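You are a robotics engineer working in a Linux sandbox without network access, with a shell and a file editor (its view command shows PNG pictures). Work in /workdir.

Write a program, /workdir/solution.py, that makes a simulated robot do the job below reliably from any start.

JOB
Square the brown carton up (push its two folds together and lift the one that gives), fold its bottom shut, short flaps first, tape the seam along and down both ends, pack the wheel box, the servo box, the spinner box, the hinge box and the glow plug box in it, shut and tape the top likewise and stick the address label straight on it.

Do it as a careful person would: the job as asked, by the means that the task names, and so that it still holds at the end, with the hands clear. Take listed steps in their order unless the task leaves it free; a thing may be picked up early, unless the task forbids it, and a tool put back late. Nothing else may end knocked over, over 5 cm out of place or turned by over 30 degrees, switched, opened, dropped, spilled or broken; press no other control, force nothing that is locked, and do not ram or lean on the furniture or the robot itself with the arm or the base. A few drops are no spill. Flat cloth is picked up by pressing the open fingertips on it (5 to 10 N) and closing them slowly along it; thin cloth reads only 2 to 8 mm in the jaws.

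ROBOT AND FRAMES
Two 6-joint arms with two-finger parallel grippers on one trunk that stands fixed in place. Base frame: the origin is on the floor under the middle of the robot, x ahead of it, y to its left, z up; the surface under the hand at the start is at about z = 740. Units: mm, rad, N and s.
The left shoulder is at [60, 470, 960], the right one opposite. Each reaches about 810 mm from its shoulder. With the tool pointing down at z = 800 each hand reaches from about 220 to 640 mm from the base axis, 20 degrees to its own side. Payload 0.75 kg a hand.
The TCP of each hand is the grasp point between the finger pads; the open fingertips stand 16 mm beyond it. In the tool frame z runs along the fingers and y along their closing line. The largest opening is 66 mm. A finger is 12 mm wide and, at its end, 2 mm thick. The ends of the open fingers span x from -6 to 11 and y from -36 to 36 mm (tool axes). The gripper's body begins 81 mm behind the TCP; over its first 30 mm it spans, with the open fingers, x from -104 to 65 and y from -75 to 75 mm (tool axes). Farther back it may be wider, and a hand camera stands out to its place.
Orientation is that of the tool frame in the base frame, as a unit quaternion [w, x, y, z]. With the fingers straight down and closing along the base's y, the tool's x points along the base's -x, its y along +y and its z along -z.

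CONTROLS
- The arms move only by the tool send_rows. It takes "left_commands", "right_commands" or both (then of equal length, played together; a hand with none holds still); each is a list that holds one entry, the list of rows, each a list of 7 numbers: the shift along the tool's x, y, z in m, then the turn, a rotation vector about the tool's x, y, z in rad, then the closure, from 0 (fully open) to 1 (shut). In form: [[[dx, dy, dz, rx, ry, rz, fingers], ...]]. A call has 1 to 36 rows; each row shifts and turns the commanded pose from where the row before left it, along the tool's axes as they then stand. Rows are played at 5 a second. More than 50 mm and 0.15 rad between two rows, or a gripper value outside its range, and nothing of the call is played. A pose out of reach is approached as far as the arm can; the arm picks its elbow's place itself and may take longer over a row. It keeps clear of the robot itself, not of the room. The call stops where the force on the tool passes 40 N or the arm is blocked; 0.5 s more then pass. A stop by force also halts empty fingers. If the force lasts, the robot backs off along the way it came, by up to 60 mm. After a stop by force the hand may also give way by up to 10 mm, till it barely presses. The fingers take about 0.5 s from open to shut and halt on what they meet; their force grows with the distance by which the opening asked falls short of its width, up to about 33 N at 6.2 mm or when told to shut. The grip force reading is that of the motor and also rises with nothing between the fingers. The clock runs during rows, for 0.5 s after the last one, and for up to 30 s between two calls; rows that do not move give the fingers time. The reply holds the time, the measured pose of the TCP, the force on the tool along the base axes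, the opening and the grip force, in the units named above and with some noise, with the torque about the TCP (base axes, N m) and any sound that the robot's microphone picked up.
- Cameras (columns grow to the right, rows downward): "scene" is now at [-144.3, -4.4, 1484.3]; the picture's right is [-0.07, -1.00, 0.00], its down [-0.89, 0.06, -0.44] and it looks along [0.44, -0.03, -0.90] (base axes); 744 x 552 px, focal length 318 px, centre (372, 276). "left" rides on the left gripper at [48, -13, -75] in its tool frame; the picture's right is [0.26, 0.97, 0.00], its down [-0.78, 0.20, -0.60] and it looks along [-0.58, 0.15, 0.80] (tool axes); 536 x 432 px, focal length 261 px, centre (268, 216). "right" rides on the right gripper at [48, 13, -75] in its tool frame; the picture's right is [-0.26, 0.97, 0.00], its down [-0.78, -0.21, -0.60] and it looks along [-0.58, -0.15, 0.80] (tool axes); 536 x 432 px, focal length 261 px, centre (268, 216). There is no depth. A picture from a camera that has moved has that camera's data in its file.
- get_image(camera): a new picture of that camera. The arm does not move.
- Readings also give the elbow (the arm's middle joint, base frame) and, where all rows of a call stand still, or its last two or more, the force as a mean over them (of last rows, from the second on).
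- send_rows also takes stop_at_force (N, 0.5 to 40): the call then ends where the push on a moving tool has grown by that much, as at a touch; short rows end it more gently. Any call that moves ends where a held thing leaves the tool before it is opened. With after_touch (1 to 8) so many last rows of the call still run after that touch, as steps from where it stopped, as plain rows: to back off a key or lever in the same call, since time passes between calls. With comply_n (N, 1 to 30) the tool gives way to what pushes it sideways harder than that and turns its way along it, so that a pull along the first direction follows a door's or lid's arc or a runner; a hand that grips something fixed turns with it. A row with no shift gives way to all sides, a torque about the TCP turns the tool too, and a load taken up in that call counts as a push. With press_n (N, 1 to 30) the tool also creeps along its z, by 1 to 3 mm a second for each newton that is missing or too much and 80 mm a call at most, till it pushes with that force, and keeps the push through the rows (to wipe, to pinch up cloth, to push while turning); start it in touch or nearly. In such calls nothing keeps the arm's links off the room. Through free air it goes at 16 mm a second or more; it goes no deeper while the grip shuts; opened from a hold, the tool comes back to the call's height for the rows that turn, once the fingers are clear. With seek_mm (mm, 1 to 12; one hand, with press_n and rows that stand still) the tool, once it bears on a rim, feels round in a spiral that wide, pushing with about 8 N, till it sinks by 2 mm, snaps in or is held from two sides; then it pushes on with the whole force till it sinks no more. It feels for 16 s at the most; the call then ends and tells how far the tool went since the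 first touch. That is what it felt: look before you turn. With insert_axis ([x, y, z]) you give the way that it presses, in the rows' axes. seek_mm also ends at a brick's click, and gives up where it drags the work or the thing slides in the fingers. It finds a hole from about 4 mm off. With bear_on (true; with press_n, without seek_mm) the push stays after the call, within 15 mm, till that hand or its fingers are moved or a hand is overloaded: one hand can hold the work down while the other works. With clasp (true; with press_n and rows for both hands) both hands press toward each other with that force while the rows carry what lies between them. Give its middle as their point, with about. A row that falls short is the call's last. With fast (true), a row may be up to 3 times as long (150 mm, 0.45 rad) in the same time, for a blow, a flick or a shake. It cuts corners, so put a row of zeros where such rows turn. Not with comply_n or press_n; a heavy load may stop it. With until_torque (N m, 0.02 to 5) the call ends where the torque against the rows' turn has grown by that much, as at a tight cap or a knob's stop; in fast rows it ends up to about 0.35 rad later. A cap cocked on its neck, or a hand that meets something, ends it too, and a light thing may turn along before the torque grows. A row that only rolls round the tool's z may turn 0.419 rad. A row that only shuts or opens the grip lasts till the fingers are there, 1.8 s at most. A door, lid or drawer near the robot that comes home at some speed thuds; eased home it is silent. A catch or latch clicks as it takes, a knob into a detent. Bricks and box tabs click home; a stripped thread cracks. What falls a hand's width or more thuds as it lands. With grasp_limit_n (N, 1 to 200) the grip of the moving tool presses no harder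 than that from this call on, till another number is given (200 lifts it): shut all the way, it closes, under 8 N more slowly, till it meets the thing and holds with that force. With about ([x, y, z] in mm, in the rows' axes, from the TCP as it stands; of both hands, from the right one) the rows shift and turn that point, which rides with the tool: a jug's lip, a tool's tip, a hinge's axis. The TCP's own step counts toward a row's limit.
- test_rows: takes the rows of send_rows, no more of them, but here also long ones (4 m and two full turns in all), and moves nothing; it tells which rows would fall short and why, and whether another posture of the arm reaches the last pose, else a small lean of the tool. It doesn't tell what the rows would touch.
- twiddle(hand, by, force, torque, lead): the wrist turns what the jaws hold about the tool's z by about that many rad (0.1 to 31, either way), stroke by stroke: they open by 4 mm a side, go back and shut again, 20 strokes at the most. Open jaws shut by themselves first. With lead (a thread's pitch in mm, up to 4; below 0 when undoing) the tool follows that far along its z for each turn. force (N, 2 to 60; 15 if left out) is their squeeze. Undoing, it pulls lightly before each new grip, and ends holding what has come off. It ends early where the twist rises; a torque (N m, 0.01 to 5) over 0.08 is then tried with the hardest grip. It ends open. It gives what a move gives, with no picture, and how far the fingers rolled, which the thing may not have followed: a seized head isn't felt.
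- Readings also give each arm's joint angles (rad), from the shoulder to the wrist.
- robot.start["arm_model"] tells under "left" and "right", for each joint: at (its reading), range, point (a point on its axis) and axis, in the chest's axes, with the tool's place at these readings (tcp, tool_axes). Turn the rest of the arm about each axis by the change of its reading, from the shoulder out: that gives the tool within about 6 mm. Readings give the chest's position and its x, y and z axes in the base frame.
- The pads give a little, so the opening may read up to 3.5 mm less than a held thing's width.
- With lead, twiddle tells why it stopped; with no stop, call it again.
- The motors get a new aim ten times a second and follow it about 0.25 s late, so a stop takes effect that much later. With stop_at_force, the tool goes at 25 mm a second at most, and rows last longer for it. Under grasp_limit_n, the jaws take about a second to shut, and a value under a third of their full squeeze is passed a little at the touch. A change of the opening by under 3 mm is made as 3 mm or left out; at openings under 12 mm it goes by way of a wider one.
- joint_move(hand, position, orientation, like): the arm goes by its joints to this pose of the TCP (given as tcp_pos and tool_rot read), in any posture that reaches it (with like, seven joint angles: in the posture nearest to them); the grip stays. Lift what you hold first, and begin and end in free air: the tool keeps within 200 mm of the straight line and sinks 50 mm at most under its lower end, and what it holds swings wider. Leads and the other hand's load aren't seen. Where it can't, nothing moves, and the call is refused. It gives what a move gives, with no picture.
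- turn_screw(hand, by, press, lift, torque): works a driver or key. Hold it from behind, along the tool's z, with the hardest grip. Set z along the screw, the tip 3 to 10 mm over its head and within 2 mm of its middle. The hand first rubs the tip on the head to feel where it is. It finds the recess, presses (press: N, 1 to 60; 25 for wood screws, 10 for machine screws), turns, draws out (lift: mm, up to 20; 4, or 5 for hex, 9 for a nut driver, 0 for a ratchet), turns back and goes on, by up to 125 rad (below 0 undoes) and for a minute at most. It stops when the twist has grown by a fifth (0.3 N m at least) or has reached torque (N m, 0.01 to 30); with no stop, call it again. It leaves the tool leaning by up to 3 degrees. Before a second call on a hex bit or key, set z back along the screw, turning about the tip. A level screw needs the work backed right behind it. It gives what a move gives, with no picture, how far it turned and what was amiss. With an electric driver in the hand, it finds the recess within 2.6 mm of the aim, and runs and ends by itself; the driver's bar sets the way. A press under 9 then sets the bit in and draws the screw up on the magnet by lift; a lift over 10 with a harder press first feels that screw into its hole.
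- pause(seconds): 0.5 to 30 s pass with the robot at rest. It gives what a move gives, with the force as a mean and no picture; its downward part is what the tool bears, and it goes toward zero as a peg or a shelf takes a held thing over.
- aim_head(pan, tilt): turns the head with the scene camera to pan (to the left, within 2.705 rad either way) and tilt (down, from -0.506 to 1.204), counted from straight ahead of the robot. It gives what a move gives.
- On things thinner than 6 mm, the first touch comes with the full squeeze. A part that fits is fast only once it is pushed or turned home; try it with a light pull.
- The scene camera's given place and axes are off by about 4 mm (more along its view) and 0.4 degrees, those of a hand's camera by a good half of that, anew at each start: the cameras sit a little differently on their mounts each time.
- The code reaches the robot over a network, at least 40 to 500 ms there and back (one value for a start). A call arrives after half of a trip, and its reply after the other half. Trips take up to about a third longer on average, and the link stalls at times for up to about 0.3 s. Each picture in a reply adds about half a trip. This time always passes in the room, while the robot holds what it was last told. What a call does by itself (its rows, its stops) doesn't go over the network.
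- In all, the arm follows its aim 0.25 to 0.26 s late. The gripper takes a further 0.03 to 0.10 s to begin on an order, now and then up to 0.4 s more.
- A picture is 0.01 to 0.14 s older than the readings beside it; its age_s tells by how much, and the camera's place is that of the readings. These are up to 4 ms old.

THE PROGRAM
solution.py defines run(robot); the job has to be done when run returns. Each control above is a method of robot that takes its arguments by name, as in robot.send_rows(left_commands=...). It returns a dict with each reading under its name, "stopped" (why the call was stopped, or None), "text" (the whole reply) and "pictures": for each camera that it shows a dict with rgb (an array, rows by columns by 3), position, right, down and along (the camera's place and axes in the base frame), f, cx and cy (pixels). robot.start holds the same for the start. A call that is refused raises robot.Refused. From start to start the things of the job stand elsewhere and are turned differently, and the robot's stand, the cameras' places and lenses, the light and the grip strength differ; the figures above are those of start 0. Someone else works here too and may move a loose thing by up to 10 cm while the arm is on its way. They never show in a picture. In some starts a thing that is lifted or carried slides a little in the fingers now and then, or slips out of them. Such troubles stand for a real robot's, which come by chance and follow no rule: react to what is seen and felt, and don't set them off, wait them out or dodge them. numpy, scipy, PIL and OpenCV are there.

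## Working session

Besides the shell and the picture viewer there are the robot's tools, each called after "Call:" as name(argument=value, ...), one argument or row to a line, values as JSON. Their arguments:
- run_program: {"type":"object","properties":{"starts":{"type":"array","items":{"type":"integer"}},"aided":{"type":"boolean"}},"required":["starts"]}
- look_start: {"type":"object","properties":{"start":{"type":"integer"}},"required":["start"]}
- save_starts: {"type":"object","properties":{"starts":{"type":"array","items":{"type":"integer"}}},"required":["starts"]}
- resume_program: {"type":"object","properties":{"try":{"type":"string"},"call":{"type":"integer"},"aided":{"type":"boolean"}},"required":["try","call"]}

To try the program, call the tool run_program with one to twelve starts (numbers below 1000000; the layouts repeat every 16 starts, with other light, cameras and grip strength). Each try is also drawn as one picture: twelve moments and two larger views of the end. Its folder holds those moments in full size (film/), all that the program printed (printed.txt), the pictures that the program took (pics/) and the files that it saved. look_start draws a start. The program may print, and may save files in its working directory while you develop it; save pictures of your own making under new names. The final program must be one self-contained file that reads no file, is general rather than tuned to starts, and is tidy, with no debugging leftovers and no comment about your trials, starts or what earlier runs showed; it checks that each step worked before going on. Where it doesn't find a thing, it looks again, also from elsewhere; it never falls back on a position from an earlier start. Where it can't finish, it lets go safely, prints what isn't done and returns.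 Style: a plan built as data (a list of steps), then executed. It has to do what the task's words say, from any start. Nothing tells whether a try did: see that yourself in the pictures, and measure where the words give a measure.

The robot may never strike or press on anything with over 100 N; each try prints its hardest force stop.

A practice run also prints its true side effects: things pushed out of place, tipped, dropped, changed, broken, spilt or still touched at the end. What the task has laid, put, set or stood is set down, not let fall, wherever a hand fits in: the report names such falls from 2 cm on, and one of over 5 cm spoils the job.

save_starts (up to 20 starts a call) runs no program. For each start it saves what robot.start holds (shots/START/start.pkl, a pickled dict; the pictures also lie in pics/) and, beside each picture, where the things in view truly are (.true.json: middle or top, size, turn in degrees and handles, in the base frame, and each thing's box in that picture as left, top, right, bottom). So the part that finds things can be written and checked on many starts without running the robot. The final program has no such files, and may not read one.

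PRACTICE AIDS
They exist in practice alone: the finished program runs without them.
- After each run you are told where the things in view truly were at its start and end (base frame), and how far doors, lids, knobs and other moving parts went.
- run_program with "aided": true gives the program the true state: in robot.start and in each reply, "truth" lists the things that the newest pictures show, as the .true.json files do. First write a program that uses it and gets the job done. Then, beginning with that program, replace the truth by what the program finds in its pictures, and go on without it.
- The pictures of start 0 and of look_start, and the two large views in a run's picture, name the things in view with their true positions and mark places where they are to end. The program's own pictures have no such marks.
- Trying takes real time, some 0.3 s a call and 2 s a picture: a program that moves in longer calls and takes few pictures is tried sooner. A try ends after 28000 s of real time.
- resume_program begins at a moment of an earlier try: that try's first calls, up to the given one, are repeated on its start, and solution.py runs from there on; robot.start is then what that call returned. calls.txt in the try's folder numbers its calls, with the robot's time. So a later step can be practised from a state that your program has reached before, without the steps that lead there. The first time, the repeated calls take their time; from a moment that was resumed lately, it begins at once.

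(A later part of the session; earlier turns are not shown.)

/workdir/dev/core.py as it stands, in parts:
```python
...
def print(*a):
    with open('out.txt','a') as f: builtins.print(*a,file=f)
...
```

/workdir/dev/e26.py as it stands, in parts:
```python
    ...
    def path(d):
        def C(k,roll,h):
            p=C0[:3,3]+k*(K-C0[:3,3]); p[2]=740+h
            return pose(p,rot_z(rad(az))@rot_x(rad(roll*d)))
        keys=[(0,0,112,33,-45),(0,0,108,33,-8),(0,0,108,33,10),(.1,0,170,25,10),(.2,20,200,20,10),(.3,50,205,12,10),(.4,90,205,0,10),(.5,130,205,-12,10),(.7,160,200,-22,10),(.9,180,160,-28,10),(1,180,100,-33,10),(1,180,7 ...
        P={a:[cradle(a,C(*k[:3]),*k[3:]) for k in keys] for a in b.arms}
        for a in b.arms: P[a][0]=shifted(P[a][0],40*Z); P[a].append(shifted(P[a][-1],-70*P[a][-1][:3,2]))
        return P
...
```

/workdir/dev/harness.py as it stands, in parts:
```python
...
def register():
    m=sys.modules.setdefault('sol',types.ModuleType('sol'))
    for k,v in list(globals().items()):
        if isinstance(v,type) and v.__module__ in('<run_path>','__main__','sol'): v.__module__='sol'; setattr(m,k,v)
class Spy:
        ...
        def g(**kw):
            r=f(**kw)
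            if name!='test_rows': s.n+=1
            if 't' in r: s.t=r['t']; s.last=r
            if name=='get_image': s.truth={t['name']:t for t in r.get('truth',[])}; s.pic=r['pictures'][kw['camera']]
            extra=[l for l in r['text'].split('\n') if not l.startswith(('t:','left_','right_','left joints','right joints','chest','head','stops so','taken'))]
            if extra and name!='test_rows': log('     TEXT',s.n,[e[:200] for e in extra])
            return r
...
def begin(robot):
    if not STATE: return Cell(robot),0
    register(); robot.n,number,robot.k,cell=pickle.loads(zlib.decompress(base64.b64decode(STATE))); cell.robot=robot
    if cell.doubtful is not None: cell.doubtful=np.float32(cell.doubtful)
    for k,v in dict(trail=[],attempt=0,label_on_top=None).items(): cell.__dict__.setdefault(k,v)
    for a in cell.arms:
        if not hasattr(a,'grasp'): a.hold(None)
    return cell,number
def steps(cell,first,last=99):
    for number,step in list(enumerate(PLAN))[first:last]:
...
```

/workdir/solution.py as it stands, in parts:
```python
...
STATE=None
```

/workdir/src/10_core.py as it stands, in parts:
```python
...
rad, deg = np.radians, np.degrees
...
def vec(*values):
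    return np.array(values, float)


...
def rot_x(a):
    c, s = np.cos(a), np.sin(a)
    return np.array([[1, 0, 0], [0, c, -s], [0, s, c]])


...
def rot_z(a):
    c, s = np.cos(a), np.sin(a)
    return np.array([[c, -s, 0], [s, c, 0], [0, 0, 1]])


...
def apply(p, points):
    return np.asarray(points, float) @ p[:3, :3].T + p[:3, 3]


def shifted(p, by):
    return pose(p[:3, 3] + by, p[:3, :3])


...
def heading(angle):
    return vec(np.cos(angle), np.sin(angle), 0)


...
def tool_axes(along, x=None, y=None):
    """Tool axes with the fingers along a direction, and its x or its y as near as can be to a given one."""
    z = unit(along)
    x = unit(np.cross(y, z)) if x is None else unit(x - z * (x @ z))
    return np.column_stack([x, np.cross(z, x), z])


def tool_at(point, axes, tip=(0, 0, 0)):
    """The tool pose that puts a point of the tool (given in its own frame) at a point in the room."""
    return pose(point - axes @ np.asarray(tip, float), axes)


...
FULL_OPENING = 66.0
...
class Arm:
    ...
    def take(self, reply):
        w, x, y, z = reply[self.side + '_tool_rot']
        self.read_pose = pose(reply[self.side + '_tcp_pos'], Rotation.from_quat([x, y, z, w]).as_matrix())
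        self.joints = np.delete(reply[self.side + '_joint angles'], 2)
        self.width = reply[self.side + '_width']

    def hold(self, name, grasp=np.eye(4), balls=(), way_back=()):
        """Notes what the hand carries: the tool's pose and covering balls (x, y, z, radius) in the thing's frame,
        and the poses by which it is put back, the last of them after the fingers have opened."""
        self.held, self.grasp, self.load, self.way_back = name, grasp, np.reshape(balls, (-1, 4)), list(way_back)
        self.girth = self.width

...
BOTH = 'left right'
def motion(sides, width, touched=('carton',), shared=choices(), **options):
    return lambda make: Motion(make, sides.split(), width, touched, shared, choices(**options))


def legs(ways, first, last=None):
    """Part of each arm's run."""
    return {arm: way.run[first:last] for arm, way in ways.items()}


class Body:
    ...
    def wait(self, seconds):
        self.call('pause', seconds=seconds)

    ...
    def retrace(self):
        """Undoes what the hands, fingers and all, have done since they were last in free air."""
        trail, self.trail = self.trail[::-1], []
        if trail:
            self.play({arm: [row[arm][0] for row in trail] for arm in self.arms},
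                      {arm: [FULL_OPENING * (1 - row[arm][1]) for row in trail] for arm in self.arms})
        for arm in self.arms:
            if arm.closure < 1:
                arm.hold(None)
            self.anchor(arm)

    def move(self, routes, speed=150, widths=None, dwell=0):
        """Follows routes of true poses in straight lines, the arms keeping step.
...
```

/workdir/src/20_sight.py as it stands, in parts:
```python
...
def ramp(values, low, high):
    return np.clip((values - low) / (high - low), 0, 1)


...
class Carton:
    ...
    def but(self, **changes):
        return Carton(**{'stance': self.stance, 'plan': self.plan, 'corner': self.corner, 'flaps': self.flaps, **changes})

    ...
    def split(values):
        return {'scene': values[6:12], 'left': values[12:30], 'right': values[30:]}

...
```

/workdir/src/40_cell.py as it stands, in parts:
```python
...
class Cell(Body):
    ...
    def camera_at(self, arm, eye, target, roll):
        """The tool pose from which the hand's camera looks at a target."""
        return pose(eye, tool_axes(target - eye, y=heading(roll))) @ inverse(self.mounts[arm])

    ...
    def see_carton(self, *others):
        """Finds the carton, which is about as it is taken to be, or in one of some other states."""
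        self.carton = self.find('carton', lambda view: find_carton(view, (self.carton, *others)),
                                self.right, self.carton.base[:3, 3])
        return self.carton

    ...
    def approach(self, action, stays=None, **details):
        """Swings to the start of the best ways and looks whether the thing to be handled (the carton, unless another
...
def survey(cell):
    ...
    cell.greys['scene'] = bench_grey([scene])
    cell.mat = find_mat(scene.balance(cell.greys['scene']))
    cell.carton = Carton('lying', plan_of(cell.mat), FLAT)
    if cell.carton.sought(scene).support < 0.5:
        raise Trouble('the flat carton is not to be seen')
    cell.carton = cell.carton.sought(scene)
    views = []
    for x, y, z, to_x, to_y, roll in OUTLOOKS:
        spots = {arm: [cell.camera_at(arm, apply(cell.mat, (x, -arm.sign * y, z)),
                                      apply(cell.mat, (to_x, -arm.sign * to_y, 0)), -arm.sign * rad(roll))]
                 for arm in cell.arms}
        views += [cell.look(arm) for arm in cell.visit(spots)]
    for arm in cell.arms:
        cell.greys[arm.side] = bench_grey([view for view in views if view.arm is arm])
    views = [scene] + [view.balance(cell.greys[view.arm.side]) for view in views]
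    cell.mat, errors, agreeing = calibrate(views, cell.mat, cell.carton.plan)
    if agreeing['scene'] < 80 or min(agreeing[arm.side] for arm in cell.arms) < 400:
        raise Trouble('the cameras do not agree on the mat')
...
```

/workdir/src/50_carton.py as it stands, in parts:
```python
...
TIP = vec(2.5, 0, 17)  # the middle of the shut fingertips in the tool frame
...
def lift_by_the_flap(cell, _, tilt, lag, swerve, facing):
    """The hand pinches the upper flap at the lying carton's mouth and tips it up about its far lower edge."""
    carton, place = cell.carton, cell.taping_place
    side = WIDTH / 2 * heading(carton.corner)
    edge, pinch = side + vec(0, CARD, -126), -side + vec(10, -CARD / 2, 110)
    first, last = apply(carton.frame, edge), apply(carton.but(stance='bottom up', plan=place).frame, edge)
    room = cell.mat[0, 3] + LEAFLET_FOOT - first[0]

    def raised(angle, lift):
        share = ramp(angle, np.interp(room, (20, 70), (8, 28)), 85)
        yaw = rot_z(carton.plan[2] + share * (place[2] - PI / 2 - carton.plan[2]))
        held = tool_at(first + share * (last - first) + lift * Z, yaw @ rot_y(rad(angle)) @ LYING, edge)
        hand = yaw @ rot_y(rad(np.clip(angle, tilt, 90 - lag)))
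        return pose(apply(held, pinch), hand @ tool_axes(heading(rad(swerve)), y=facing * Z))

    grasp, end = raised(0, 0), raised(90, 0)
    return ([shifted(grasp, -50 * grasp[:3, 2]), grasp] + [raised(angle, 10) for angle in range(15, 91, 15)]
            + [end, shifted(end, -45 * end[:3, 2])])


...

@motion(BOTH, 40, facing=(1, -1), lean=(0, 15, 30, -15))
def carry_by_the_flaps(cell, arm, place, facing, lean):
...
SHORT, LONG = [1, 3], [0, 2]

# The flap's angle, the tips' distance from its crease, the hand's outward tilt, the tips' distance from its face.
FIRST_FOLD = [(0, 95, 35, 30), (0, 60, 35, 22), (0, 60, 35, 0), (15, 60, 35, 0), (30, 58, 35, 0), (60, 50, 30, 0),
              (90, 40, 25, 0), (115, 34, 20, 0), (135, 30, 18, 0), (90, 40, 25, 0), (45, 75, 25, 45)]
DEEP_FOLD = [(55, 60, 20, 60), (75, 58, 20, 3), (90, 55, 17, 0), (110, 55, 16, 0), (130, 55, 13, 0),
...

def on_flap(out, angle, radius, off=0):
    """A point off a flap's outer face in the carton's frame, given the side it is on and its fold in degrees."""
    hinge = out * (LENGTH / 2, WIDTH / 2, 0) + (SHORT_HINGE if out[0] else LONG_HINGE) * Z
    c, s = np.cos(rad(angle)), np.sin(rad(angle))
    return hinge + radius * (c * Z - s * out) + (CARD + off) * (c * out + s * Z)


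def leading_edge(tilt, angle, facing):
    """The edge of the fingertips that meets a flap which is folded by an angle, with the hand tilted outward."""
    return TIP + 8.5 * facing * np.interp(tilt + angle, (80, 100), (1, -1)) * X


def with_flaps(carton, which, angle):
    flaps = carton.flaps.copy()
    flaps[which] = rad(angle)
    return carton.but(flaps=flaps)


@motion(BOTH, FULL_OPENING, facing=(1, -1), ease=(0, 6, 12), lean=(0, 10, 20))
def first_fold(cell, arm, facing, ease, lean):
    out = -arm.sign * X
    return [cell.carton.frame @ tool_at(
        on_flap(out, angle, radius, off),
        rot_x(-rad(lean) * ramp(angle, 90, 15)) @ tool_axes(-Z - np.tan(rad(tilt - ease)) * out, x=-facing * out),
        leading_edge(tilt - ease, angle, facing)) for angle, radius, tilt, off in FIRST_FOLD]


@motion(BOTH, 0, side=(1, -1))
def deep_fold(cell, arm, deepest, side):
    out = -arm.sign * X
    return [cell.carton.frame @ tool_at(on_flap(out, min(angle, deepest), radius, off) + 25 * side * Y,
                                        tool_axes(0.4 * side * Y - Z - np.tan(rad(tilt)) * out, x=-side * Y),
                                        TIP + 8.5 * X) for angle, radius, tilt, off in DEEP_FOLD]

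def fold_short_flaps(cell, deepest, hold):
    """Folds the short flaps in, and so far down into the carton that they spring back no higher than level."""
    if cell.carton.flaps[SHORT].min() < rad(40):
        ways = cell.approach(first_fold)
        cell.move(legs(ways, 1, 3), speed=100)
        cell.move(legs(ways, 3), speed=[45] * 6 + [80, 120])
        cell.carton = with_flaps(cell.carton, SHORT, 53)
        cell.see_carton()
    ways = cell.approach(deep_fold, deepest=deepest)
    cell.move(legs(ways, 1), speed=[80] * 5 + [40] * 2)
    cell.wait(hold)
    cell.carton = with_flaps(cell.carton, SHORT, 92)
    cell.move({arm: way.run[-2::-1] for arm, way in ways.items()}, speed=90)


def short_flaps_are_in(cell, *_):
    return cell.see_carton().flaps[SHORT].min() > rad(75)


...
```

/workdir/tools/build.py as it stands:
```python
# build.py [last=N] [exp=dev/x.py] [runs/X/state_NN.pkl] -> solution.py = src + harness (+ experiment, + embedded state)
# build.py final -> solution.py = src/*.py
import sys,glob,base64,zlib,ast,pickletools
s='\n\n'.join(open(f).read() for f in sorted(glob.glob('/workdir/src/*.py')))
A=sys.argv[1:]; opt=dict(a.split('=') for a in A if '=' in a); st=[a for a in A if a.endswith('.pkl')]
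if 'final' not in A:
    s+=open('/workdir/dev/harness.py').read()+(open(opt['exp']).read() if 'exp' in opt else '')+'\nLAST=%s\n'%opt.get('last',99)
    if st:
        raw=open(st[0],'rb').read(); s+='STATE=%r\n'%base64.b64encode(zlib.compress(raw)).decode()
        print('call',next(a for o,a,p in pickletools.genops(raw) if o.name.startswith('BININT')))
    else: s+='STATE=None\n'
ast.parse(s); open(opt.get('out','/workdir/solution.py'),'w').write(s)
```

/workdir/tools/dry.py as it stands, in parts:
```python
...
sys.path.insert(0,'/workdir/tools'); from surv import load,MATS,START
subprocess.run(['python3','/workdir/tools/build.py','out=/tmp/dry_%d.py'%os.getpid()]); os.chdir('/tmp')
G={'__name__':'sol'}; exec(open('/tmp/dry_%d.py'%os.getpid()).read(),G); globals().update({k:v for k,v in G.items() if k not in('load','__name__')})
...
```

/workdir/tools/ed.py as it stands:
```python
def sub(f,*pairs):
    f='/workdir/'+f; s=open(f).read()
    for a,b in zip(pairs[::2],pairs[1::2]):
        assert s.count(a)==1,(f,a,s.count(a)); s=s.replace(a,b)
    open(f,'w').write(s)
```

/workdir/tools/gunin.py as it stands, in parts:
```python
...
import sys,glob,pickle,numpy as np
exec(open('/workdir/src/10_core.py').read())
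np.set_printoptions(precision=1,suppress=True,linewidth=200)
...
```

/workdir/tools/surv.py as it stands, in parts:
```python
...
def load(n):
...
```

```bash
cd /workdir; python3 - <<'EOF'
import sys; sys.path.insert(0,'tools')
from ed import sub
sub('tools/build.py',"""    if st:
        raw=open(st[0],'rb').read(); s+='STATE=%r\\n'%base64.b64encode(zlib.compress(raw)).decode()
        print('call',next(a for o,a,p in pickletools.genops(raw) if o.name.startswith('BININT')))
    else: s+='STATE=None\\n'
""","""    blobs=[]
    for f in st:   # several states: the one whose camera matches robot.start is used
        raw=open(f,'rb').read(); d=os.path.dirname(f); n=next(a for o,a,p in pickletools.genops(raw) if o.name.startswith('BININT'))
        key={c:json.load(open(g[0]))['f'] for c in('scene','left','right') for g in [glob.glob(f'/workdir/runs/*_{d.split("_")[-1]}/pics/000_{c}.json')] if g}
        blobs.append((key,base64.b64encode(zlib.compress(raw)).decode())); print(os.path.basename(d),'call',n)
    s+='STATE=%r\\n'%blobs
""","import sys,glob,","import os,json,sys,glob,")
sub('dev/harness.py',"""    register(); robot.n,number,robot.k,cell=pickle.loads(zlib.decompress(base64.b64decode(STATE))); cell.robot=robot
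""","""    P=robot.start.get('pictures') or {}
    blob=min(STATE,key=lambda e:sum(abs(e[0].get(c,0)-p['f']) for c,p in P.items()))[1]
    register(); robot.n,number,robot.k,cell=pickle.loads(zlib.decompress(base64.b64decode(blob))); cell.robot=robot
""","""    for a in cell.arms:
        if not hasattr(a,'grasp'): a.hold(None)
""","""    for a in cell.arms:
        if not hasattr(a,'grasp'): a.hold(None)
        a.__dict__.setdefault('force',np.zeros(3))
""")
sub('src/10_core.py',"""        self.width = reply[self.side + '_width']
""","""        self.width, self.force = reply[self.side + '_width'], vec(*reply[self.side + '_ft_force'])
""","""            if arm.closure < 1:
                arm.hold(None)""","""            if arm.closure < 1 or arm.width < arm.girth - 6:
                arm.hold(None)""")
sub('src/40_cell.py',"""        spots = {arm: [cell.camera_at(arm, apply(cell.mat, (x, -arm.sign * y, z)),
""","""        x = max(x, 235 - cell.mat[0, 3])  # nearer than that, a hand would meet its own shoulder
        spots = {arm: [cell.camera_at(arm, apply(cell.mat, (x, -arm.sign * y, z)),
""")
sub('src/50_carton.py',"""    first, last = apply(carton.frame, edge), apply(carton.but(stance='bottom up', plan=place).frame, edge)
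""","""    first, last = apply(carton.frame, edge), apply(carton.but(stance='bottom up', plan=place).frame, edge)
    last -= 24 * heading(place[2] - rad(105))  # the flap bends and slides in the fingers, and lets the carton run ahead
""","@motion(BOTH, 40, facing=(1, -1), lean=(0, 15, 30, -15))","@motion(BOTH, 40, facing=(1, -1), lean=(0, 15, -15, 30, -30))",
"""def first_fold(cell, arm, facing, ease, lean):
    out = -arm.sign * X
    return [cell.carton.frame @ tool_at(
        on_flap(out, angle, radius, off),
        rot_x(-rad(lean) * ramp(angle, 90, 15)) @ tool_axes(-Z - np.tan(rad(tilt - ease)) * out, x=-facing * out),
        leading_edge(tilt - ease, angle, facing)) for angle, radius, tilt, off in FIRST_FOLD]
""","""def first_fold(cell, arm, facing, ease, lean):
    \"\"\"While the carton is an open tube, a push on both its ends would shear it flat. So there one finger of each hand
    pushes, while the other runs along the outside of a long flap.\"\"\"
    out, side, run = -arm.sign * X, -arm.sign * Y, []
    astride = cell.carton.stance == 'bottom up'
    for angle, radius, tilt, off in FIRST_FOLD:
        axes = tool_axes(-Z - np.tan(rad(tilt - ease)) * out, x=-facing * out)
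        point, edge = on_flap(out, angle, radius, off), leading_edge(tilt - ease, angle, facing)
        if astride:
            point = point + np.interp(angle - off, (-20, 15), (28, 17)) * side
            axes, edge = rot_z(rad(12)) @ axes, edge - FULL_OPENING / 2 * np.sign(axes[:, 1] @ side) * Y
        run.append(cell.carton.frame @ tool_at(point, rot_x(-rad(lean) * ramp(angle, 90, 15)) @ axes, edge))
    return run
""","""              (90, 40, 25, 0), (115, 34, 20, 0), (135, 30, 18, 0), (90, 40, 25, 0), (45, 75, 25, 45)]""",
"""              (90, 40, 25, 0), (105, 37, 22, 0), (75, 45, 25, 0), (35, 75, 25, 45)]""",
"@motion(BOTH, FULL_OPENING, facing=(1, -1), ease=(0, 6, 12), lean=(0, 10, 20))","@motion(BOTH, FULL_OPENING, facing=(1, -1), ease=(0, 6, 12), lean=(0,))",
"""flaps[SHORT].min() < rad(40):""","""flaps[SHORT].min() < rad(30):""",
"""speed=[45] * 6 + [80, 120])
        cell.carton = with_flaps(cell.carton, SHORT, 53)""","""speed=[45] * 5 + [80, 120])
        cell.carton = with_flaps(cell.carton, SHORT, 45)""")
EOF
tools/dryall 2>&1 | grep -v "^ sim" | tail -40
```

```text
5 why l {facing: 1, ease: 0, lean: 0} awk 3 {} | awk 6 {}
5 why l {facing: 1, ease: 6, lean: 0} awk 3 {} | awk 8 {}
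5 why l {facing: -1, ease: 0, lean: 0} awk 3 {} | awk 6 {}
5 why l {facing: 1, ease: 12, lean: 0} awk 3 {}
5 why l {facing: -1, ease: 6, lean: 0} awk 3 {} | awk 8 {}
5 why l {facing: -1, ease: 12, lean: 0} awk 3 {}
5 why r {facing: 1, ease: 0, lean: 0} out of reach at [0, 1, 2, 3, 4, 9]
5 why r {facing: 1, ease: 6, lean: 0} out of reach at [0, 1, 2, 3, 4, 9]
5 why r {facing: -1, ease: 0, lean: 0} out of reach at [0, 1, 2, 3, 4, 9]
5 why r {facing: 1, ease: 12, lean: 0} out of reach at [0, 1, 2, 3, 4, 9]
5 why r {facing: -1, ease: 6, lean: 0} out of reach at [0, 1, 2, 3, 4, 9]
5 why r {facing: -1, ease: 12, lean: 0} out of reach at [0, 1, 2, 3, 4, 9]
##### 14 mat (515, -35) gun [ 468. -486. 0.1]
5 TROUBLE no way is found for the first fold
5 why l {facing: 1, ease: 0, lean: 0} awk 3 {} | awk 7 {}
5 why l {facing: 1, ease: 6, lean: 0} awk 3 {} | awk 9 {}
5 why l {facing: -1, ease: 0, lean: 0} awk 3 {} | awk 7 {}
5 why l {facing: 1, ease: 12, lean: 0} out of reach at [6, 7, 8]
5 why l {facing: -1, ease: 6, lean: 0} awk 3 {} | awk 10 {}
5 why l {facing: -1, ease: 12, lean: 0} out of reach at [6, 7, 8]
5 why r {facing: 1, ease: 0, lean: 0} out of reach at [0, 1, 2, 3, 4, 5, 6, 7, 8, 9]
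5 why r {facing: 1, ease: 6, lean: 0} out of reach at [0, 1, 2, 3, 4, 5, 6, 7, 8, 9]
5 why r {facing: -1, ease: 0, lean: 0} out of reach at [0, 1, 2, 3, 4, 5, 6, 7, 8, 9]
5 why r {facing: 1, ease: 12, lean: 0} out of reach at [0, 1, 2, 3, 4, 5, 6, 7, 8, 9]
5 why r {facing: -1, ease: 6, lean: 0} out of reach at [0, 1, 2, 3, 4, 5, 6, 7, 8, 9]
5 why r {facing: -1, ease: 12, lean: 0} out of reach at [0, 1, 2, 3, 4, 5, 6, 7, 8, 9]
##### 15 mat (465, 15) gun [ 412. -443. 0.1]
5 TROUBLE no way is found for the first fold
5 why l {facing: 1, ease: 0, lean: 0} awk 2 {} | awk 5 {}
5 why l {facing: 1, ease: 6, lean: 0} awk 2 {} | awk 8 {}
5 why l {facing: -1, ease: 0, lean: 0} awk 2 {} | awk 5 {}
5 why l {facing: 1, ease: 12, lean: 0} awk 2 {}
5 why l {facing: -1, ease: 6, lean: 0} awk 2 {} | awk 8 {}
5 why l {facing: -1, ease: 12, lean: 0} awk 3 {}
5 why r {facing: 1, ease: 0, lean: 0} out of reach at [0, 1, 2, 3, 4, 9]
5 why r {facing: 1, ease: 6, lean: 0} out of reach at [0, 1, 2, 3, 4, 9]
5 why r {facing: -1, ease: 0, lean: 0} out of reach at [0, 1, 2, 3, 4, 9]
5 why r {facing: 1, ease: 12, lean: 0} out of reach at [0, 1, 2, 3, 4, 9]
5 why r {facing: -1, ease: 6, lean: 0} out of reach at [0, 1, 2, 3, 4, 9]
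5 why r {facing: -1, ease: 12, lean: 0} out of reach at [0, 1, 2, 3, 4, 9]
```

```bash
cd /workdir; python3 - <<'EOF'
import re
f='src/50_carton.py'; s=open(f).read()
a=s.index("# The flap's angle, the tips' distance from its crease"); b=s.index("def on_flap(")
s=s[:a]+'''# The flap's angle, the fingertip's distance from its crease and from its middle, and the hand's outward tilt.
SHORT_FOLD = [(0, 60, 8, 15), (20, 60, 8, 15), (40, 60, 8, 16), (60, 60, 10, 20), (75, 58, 14, 22), (90, 56, 18, 22),
              (110, 55, 25, 17), (130, 55, 25, 13), (145, 55, 25, 8), (160, 55, 25, 3), (172, 55, 25, 0)]


'''+s[b:]
a=s.index("@motion(BOTH, FULL_OPENING, facing=(1, -1), ease="); b=s.index("def short_flaps_are_in(")
s=s[:a]+'''@motion(BOTH, 30, side=(1, -1), lean=(22, 29))
def short_fold(cell, arm, deepest, side, lean):
    """The fingers go astride a short flap and push it with the outer one's pad, for on their slippery ends the open
    carton would shear away. They take it so far down that it springs back no higher than level."""
    out, start = -arm.sign * X, max(0, deg(cell.carton.flaps[SHORT].min()))

    def pad(angle, radius, aside, tilt, off=0):
        axes = tool_axes(np.tan(rad(lean)) * side * Y - Z - np.tan(rad(tilt)) * out, x=-side * Y)
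        point = on_flap(out, np.clip(angle, start, deepest), radius, off) + aside * side * Y
        return cell.carton.frame @ tool_at(point, axes, TIP + (8.5, 15 * np.sign(axes[:, 1] @ out), 0))

    folding = [pad(*key) for key in SHORT_FOLD]
    astride = pad(*SHORT_FOLD[0], off=11)
    return [shifted(astride, 45 * Z), astride] + folding + folding[-2:4:-1] + [shifted(folding[5], 70 * Z)]


def fold_short_flaps(cell, deepest, hold):
    ways, count = cell.approach(short_fold, deepest=deepest), 2 + len(SHORT_FOLD)
    cell.move(legs(ways, 1, count), speed=[90] + [55] * 9 + [40] * 2)
    cell.wait(hold)
    cell.carton = with_flaps(cell.carton, SHORT, 92)
    cell.move(legs(ways, count), speed=90)


'''+s[b:]
s=s.replace("""    return cell.see_carton().flaps[SHORT].min() > rad(75)""","""    return cell.see_carton(*(with_flaps(cell.carton, SHORT, angle) for angle in (50, 5))).flaps[SHORT].min() > rad(75)""")
open(f,'w').write(s)
EOF
sed -i 's/python3 tools\/dry.py/python3 tools\/dry.py/' tools/dryall; cat tools/dryall; (STEPS=2,7 LIM=6 python3 tools/dry.py 0 2 3 > /tmp/a.txt & STEPS=2,7 LIM=6 python3 tools/dry.py 10 14 15 >/tmp/b.txt; wait); grep -hv "^[234] way\|^ sim" /tmp/a.txt /tmp/b.txt | cut -c1-170
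```

```text
#!/bin/bash
cd /workdir/tools; (python3 dry.py 0 1 2 3 4 5 6 7 > /tmp/a.txt 2>&1 &  python3 dry.py 8 9 10 11 12 13 14 15 > /tmp/b.txt 2>&1; wait); cat /tmp/a.txt /tmp/b.txt | grep -v 'joint_move\|deepest\|work_with_the_gun' | sed 's/  */ /g; s/, name: .*} cost/} cost/' | cut -c1-190
##### 0 mat (365, -185) gun [ 312.  -686.     0.2]
2    way carrying_aside l {quarter: 0, pitch: 17, skew: 0, roll: -14, spot: ([328., 365.,  -3.]), name: wheel box} cost 6.3 slack 0.50 q5 0.38 q3 1.47 {glow plug box: 8}
3    joint_move left
3    deepest 10.898331392537312
4    way lift_by_the_flap r {tilt: 25, lag: 10, swerve: 20, facing: -1} cost 6.9 slack 0.73 q5 0.44 q3 1.13 {}
5    way short_fold r {side: -1, lean: 22, deepest: 172} cost 11.3 slack 0.84 q5 0.65 q3 1.42 {other arm: -9}
5    joint_move left
   sim 148s cpu 8s
##### 2 mat (415, -85) gun [ 362.  -543.     0.1]
3    deepest 13.601145764085553
4    way lift_by_the_flap r {tilt: 15, lag: 10, swerve: 10, facing: -1} cost 6.9 slack 0.64 q5 0.45 q3 0.92 {own stand: 12}
5    way short_fold r {side: -1, lean: 22, deepest: 172} cost 11.3 slack 0.77 q5 0.71 q3 1.27 {other arm: -9}
   sim 107s cpu 6s
##### 3 mat (465, -35) gun [ 412.  -493.     0.1]
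3    joint_move left
3    joint_move right
3    deepest 16.11849285506231
4    way lift_by_the_flap r {tilt: 15, lag: 10, swerve: 10, facing: -1} cost 6.7 slack 0.64 q5 0.42 q3 0.92 {}
4    joint_move right
5    way short_fold r {side: -1, lean: 22, deepest: 172} cost 11.3 slack 0.77 q5 0.71 q3 1.27 {other arm: -9}
5    joint_move left
   sim 113s cpu 6s
##### 10 mat (515, -135) gun [ 473. -575.   -0.]
2    way push_on_the_folds r {facing: 1, skew: -15, offset: -34} cost 9.6 slack 0.52 q5 0.73 q3 1.84 {label: -2}
3    way push_on_the_folds r {facing: 1, skew: -15, offset: -34} cost 9.6 slack 0.52 q5 0.73 q3 1.84 {label: -2}
3    joint_move left
3    joint_move right
3    deepest 18.522879788421086
4    way lift_by_the_flap r {tilt: 15, lag: 10, swerve: 10, facing: -1} cost 9.0 slack 0.44 q5 0.30 q3 0.50 {}
4    joint_move right
5    way short_fold r {side: -1, lean: 22, deepest: 172} cost 11.3 slack 0.65 q5 0.80 q3 0.98 {other arm: -9}
5    joint_move left
   sim 145s cpu 7s
##### 14 mat (515, -35) gun [ 468.  -486.     0.1]
3    joint_move left
3    joint_move right
3    deepest 18.888388963025115
4    way lift_by_the_flap r {tilt: 15, lag: 10, swerve: 10, facing: -1} cost 7.4 slack 0.44 q5 0.45 q3 0.50 {}
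4    joint_move right
5    way short_fold r {side: -1, lean: 22, deepest: 172} cost 11.3 slack 0.65 q5 0.80 q3 0.98 {other arm: -9}
5    joint_move left
   sim 102s cpu 5s
##### 15 mat (465, 15) gun [ 412.  -443.     0.1]
3    joint_move right
3    deepest 17.976732552934752
4    way lift_by_the_flap r {tilt: 15, lag: 10, swerve: 10, facing: -1} cost 6.4 slack 0.58 q5 0.47 q3 0.92 {}
4    joint_move right
5    way short_fold r {side: -1, lean: 22, deepest: 172} cost 11.3 slack 0.77 q5 0.71 q3 1.27 {other arm: -9}
   sim 92s cpu 5s
```

```bash
cd /workdir && ls && wc -l src/*
```

```text
dev
pics
runs
shots
solution.py
src
start0
tools
v
   624 src/10_core.py
   377 src/20_sight.py
   113 src/30_finders.py
   193 src/40_cell.py
   313 src/50_carton.py
   152 src/60_tape.py
   200 src/70_boxes.py
   116 src/80_label.py
    68 src/90_plan.py
  2156 total
```

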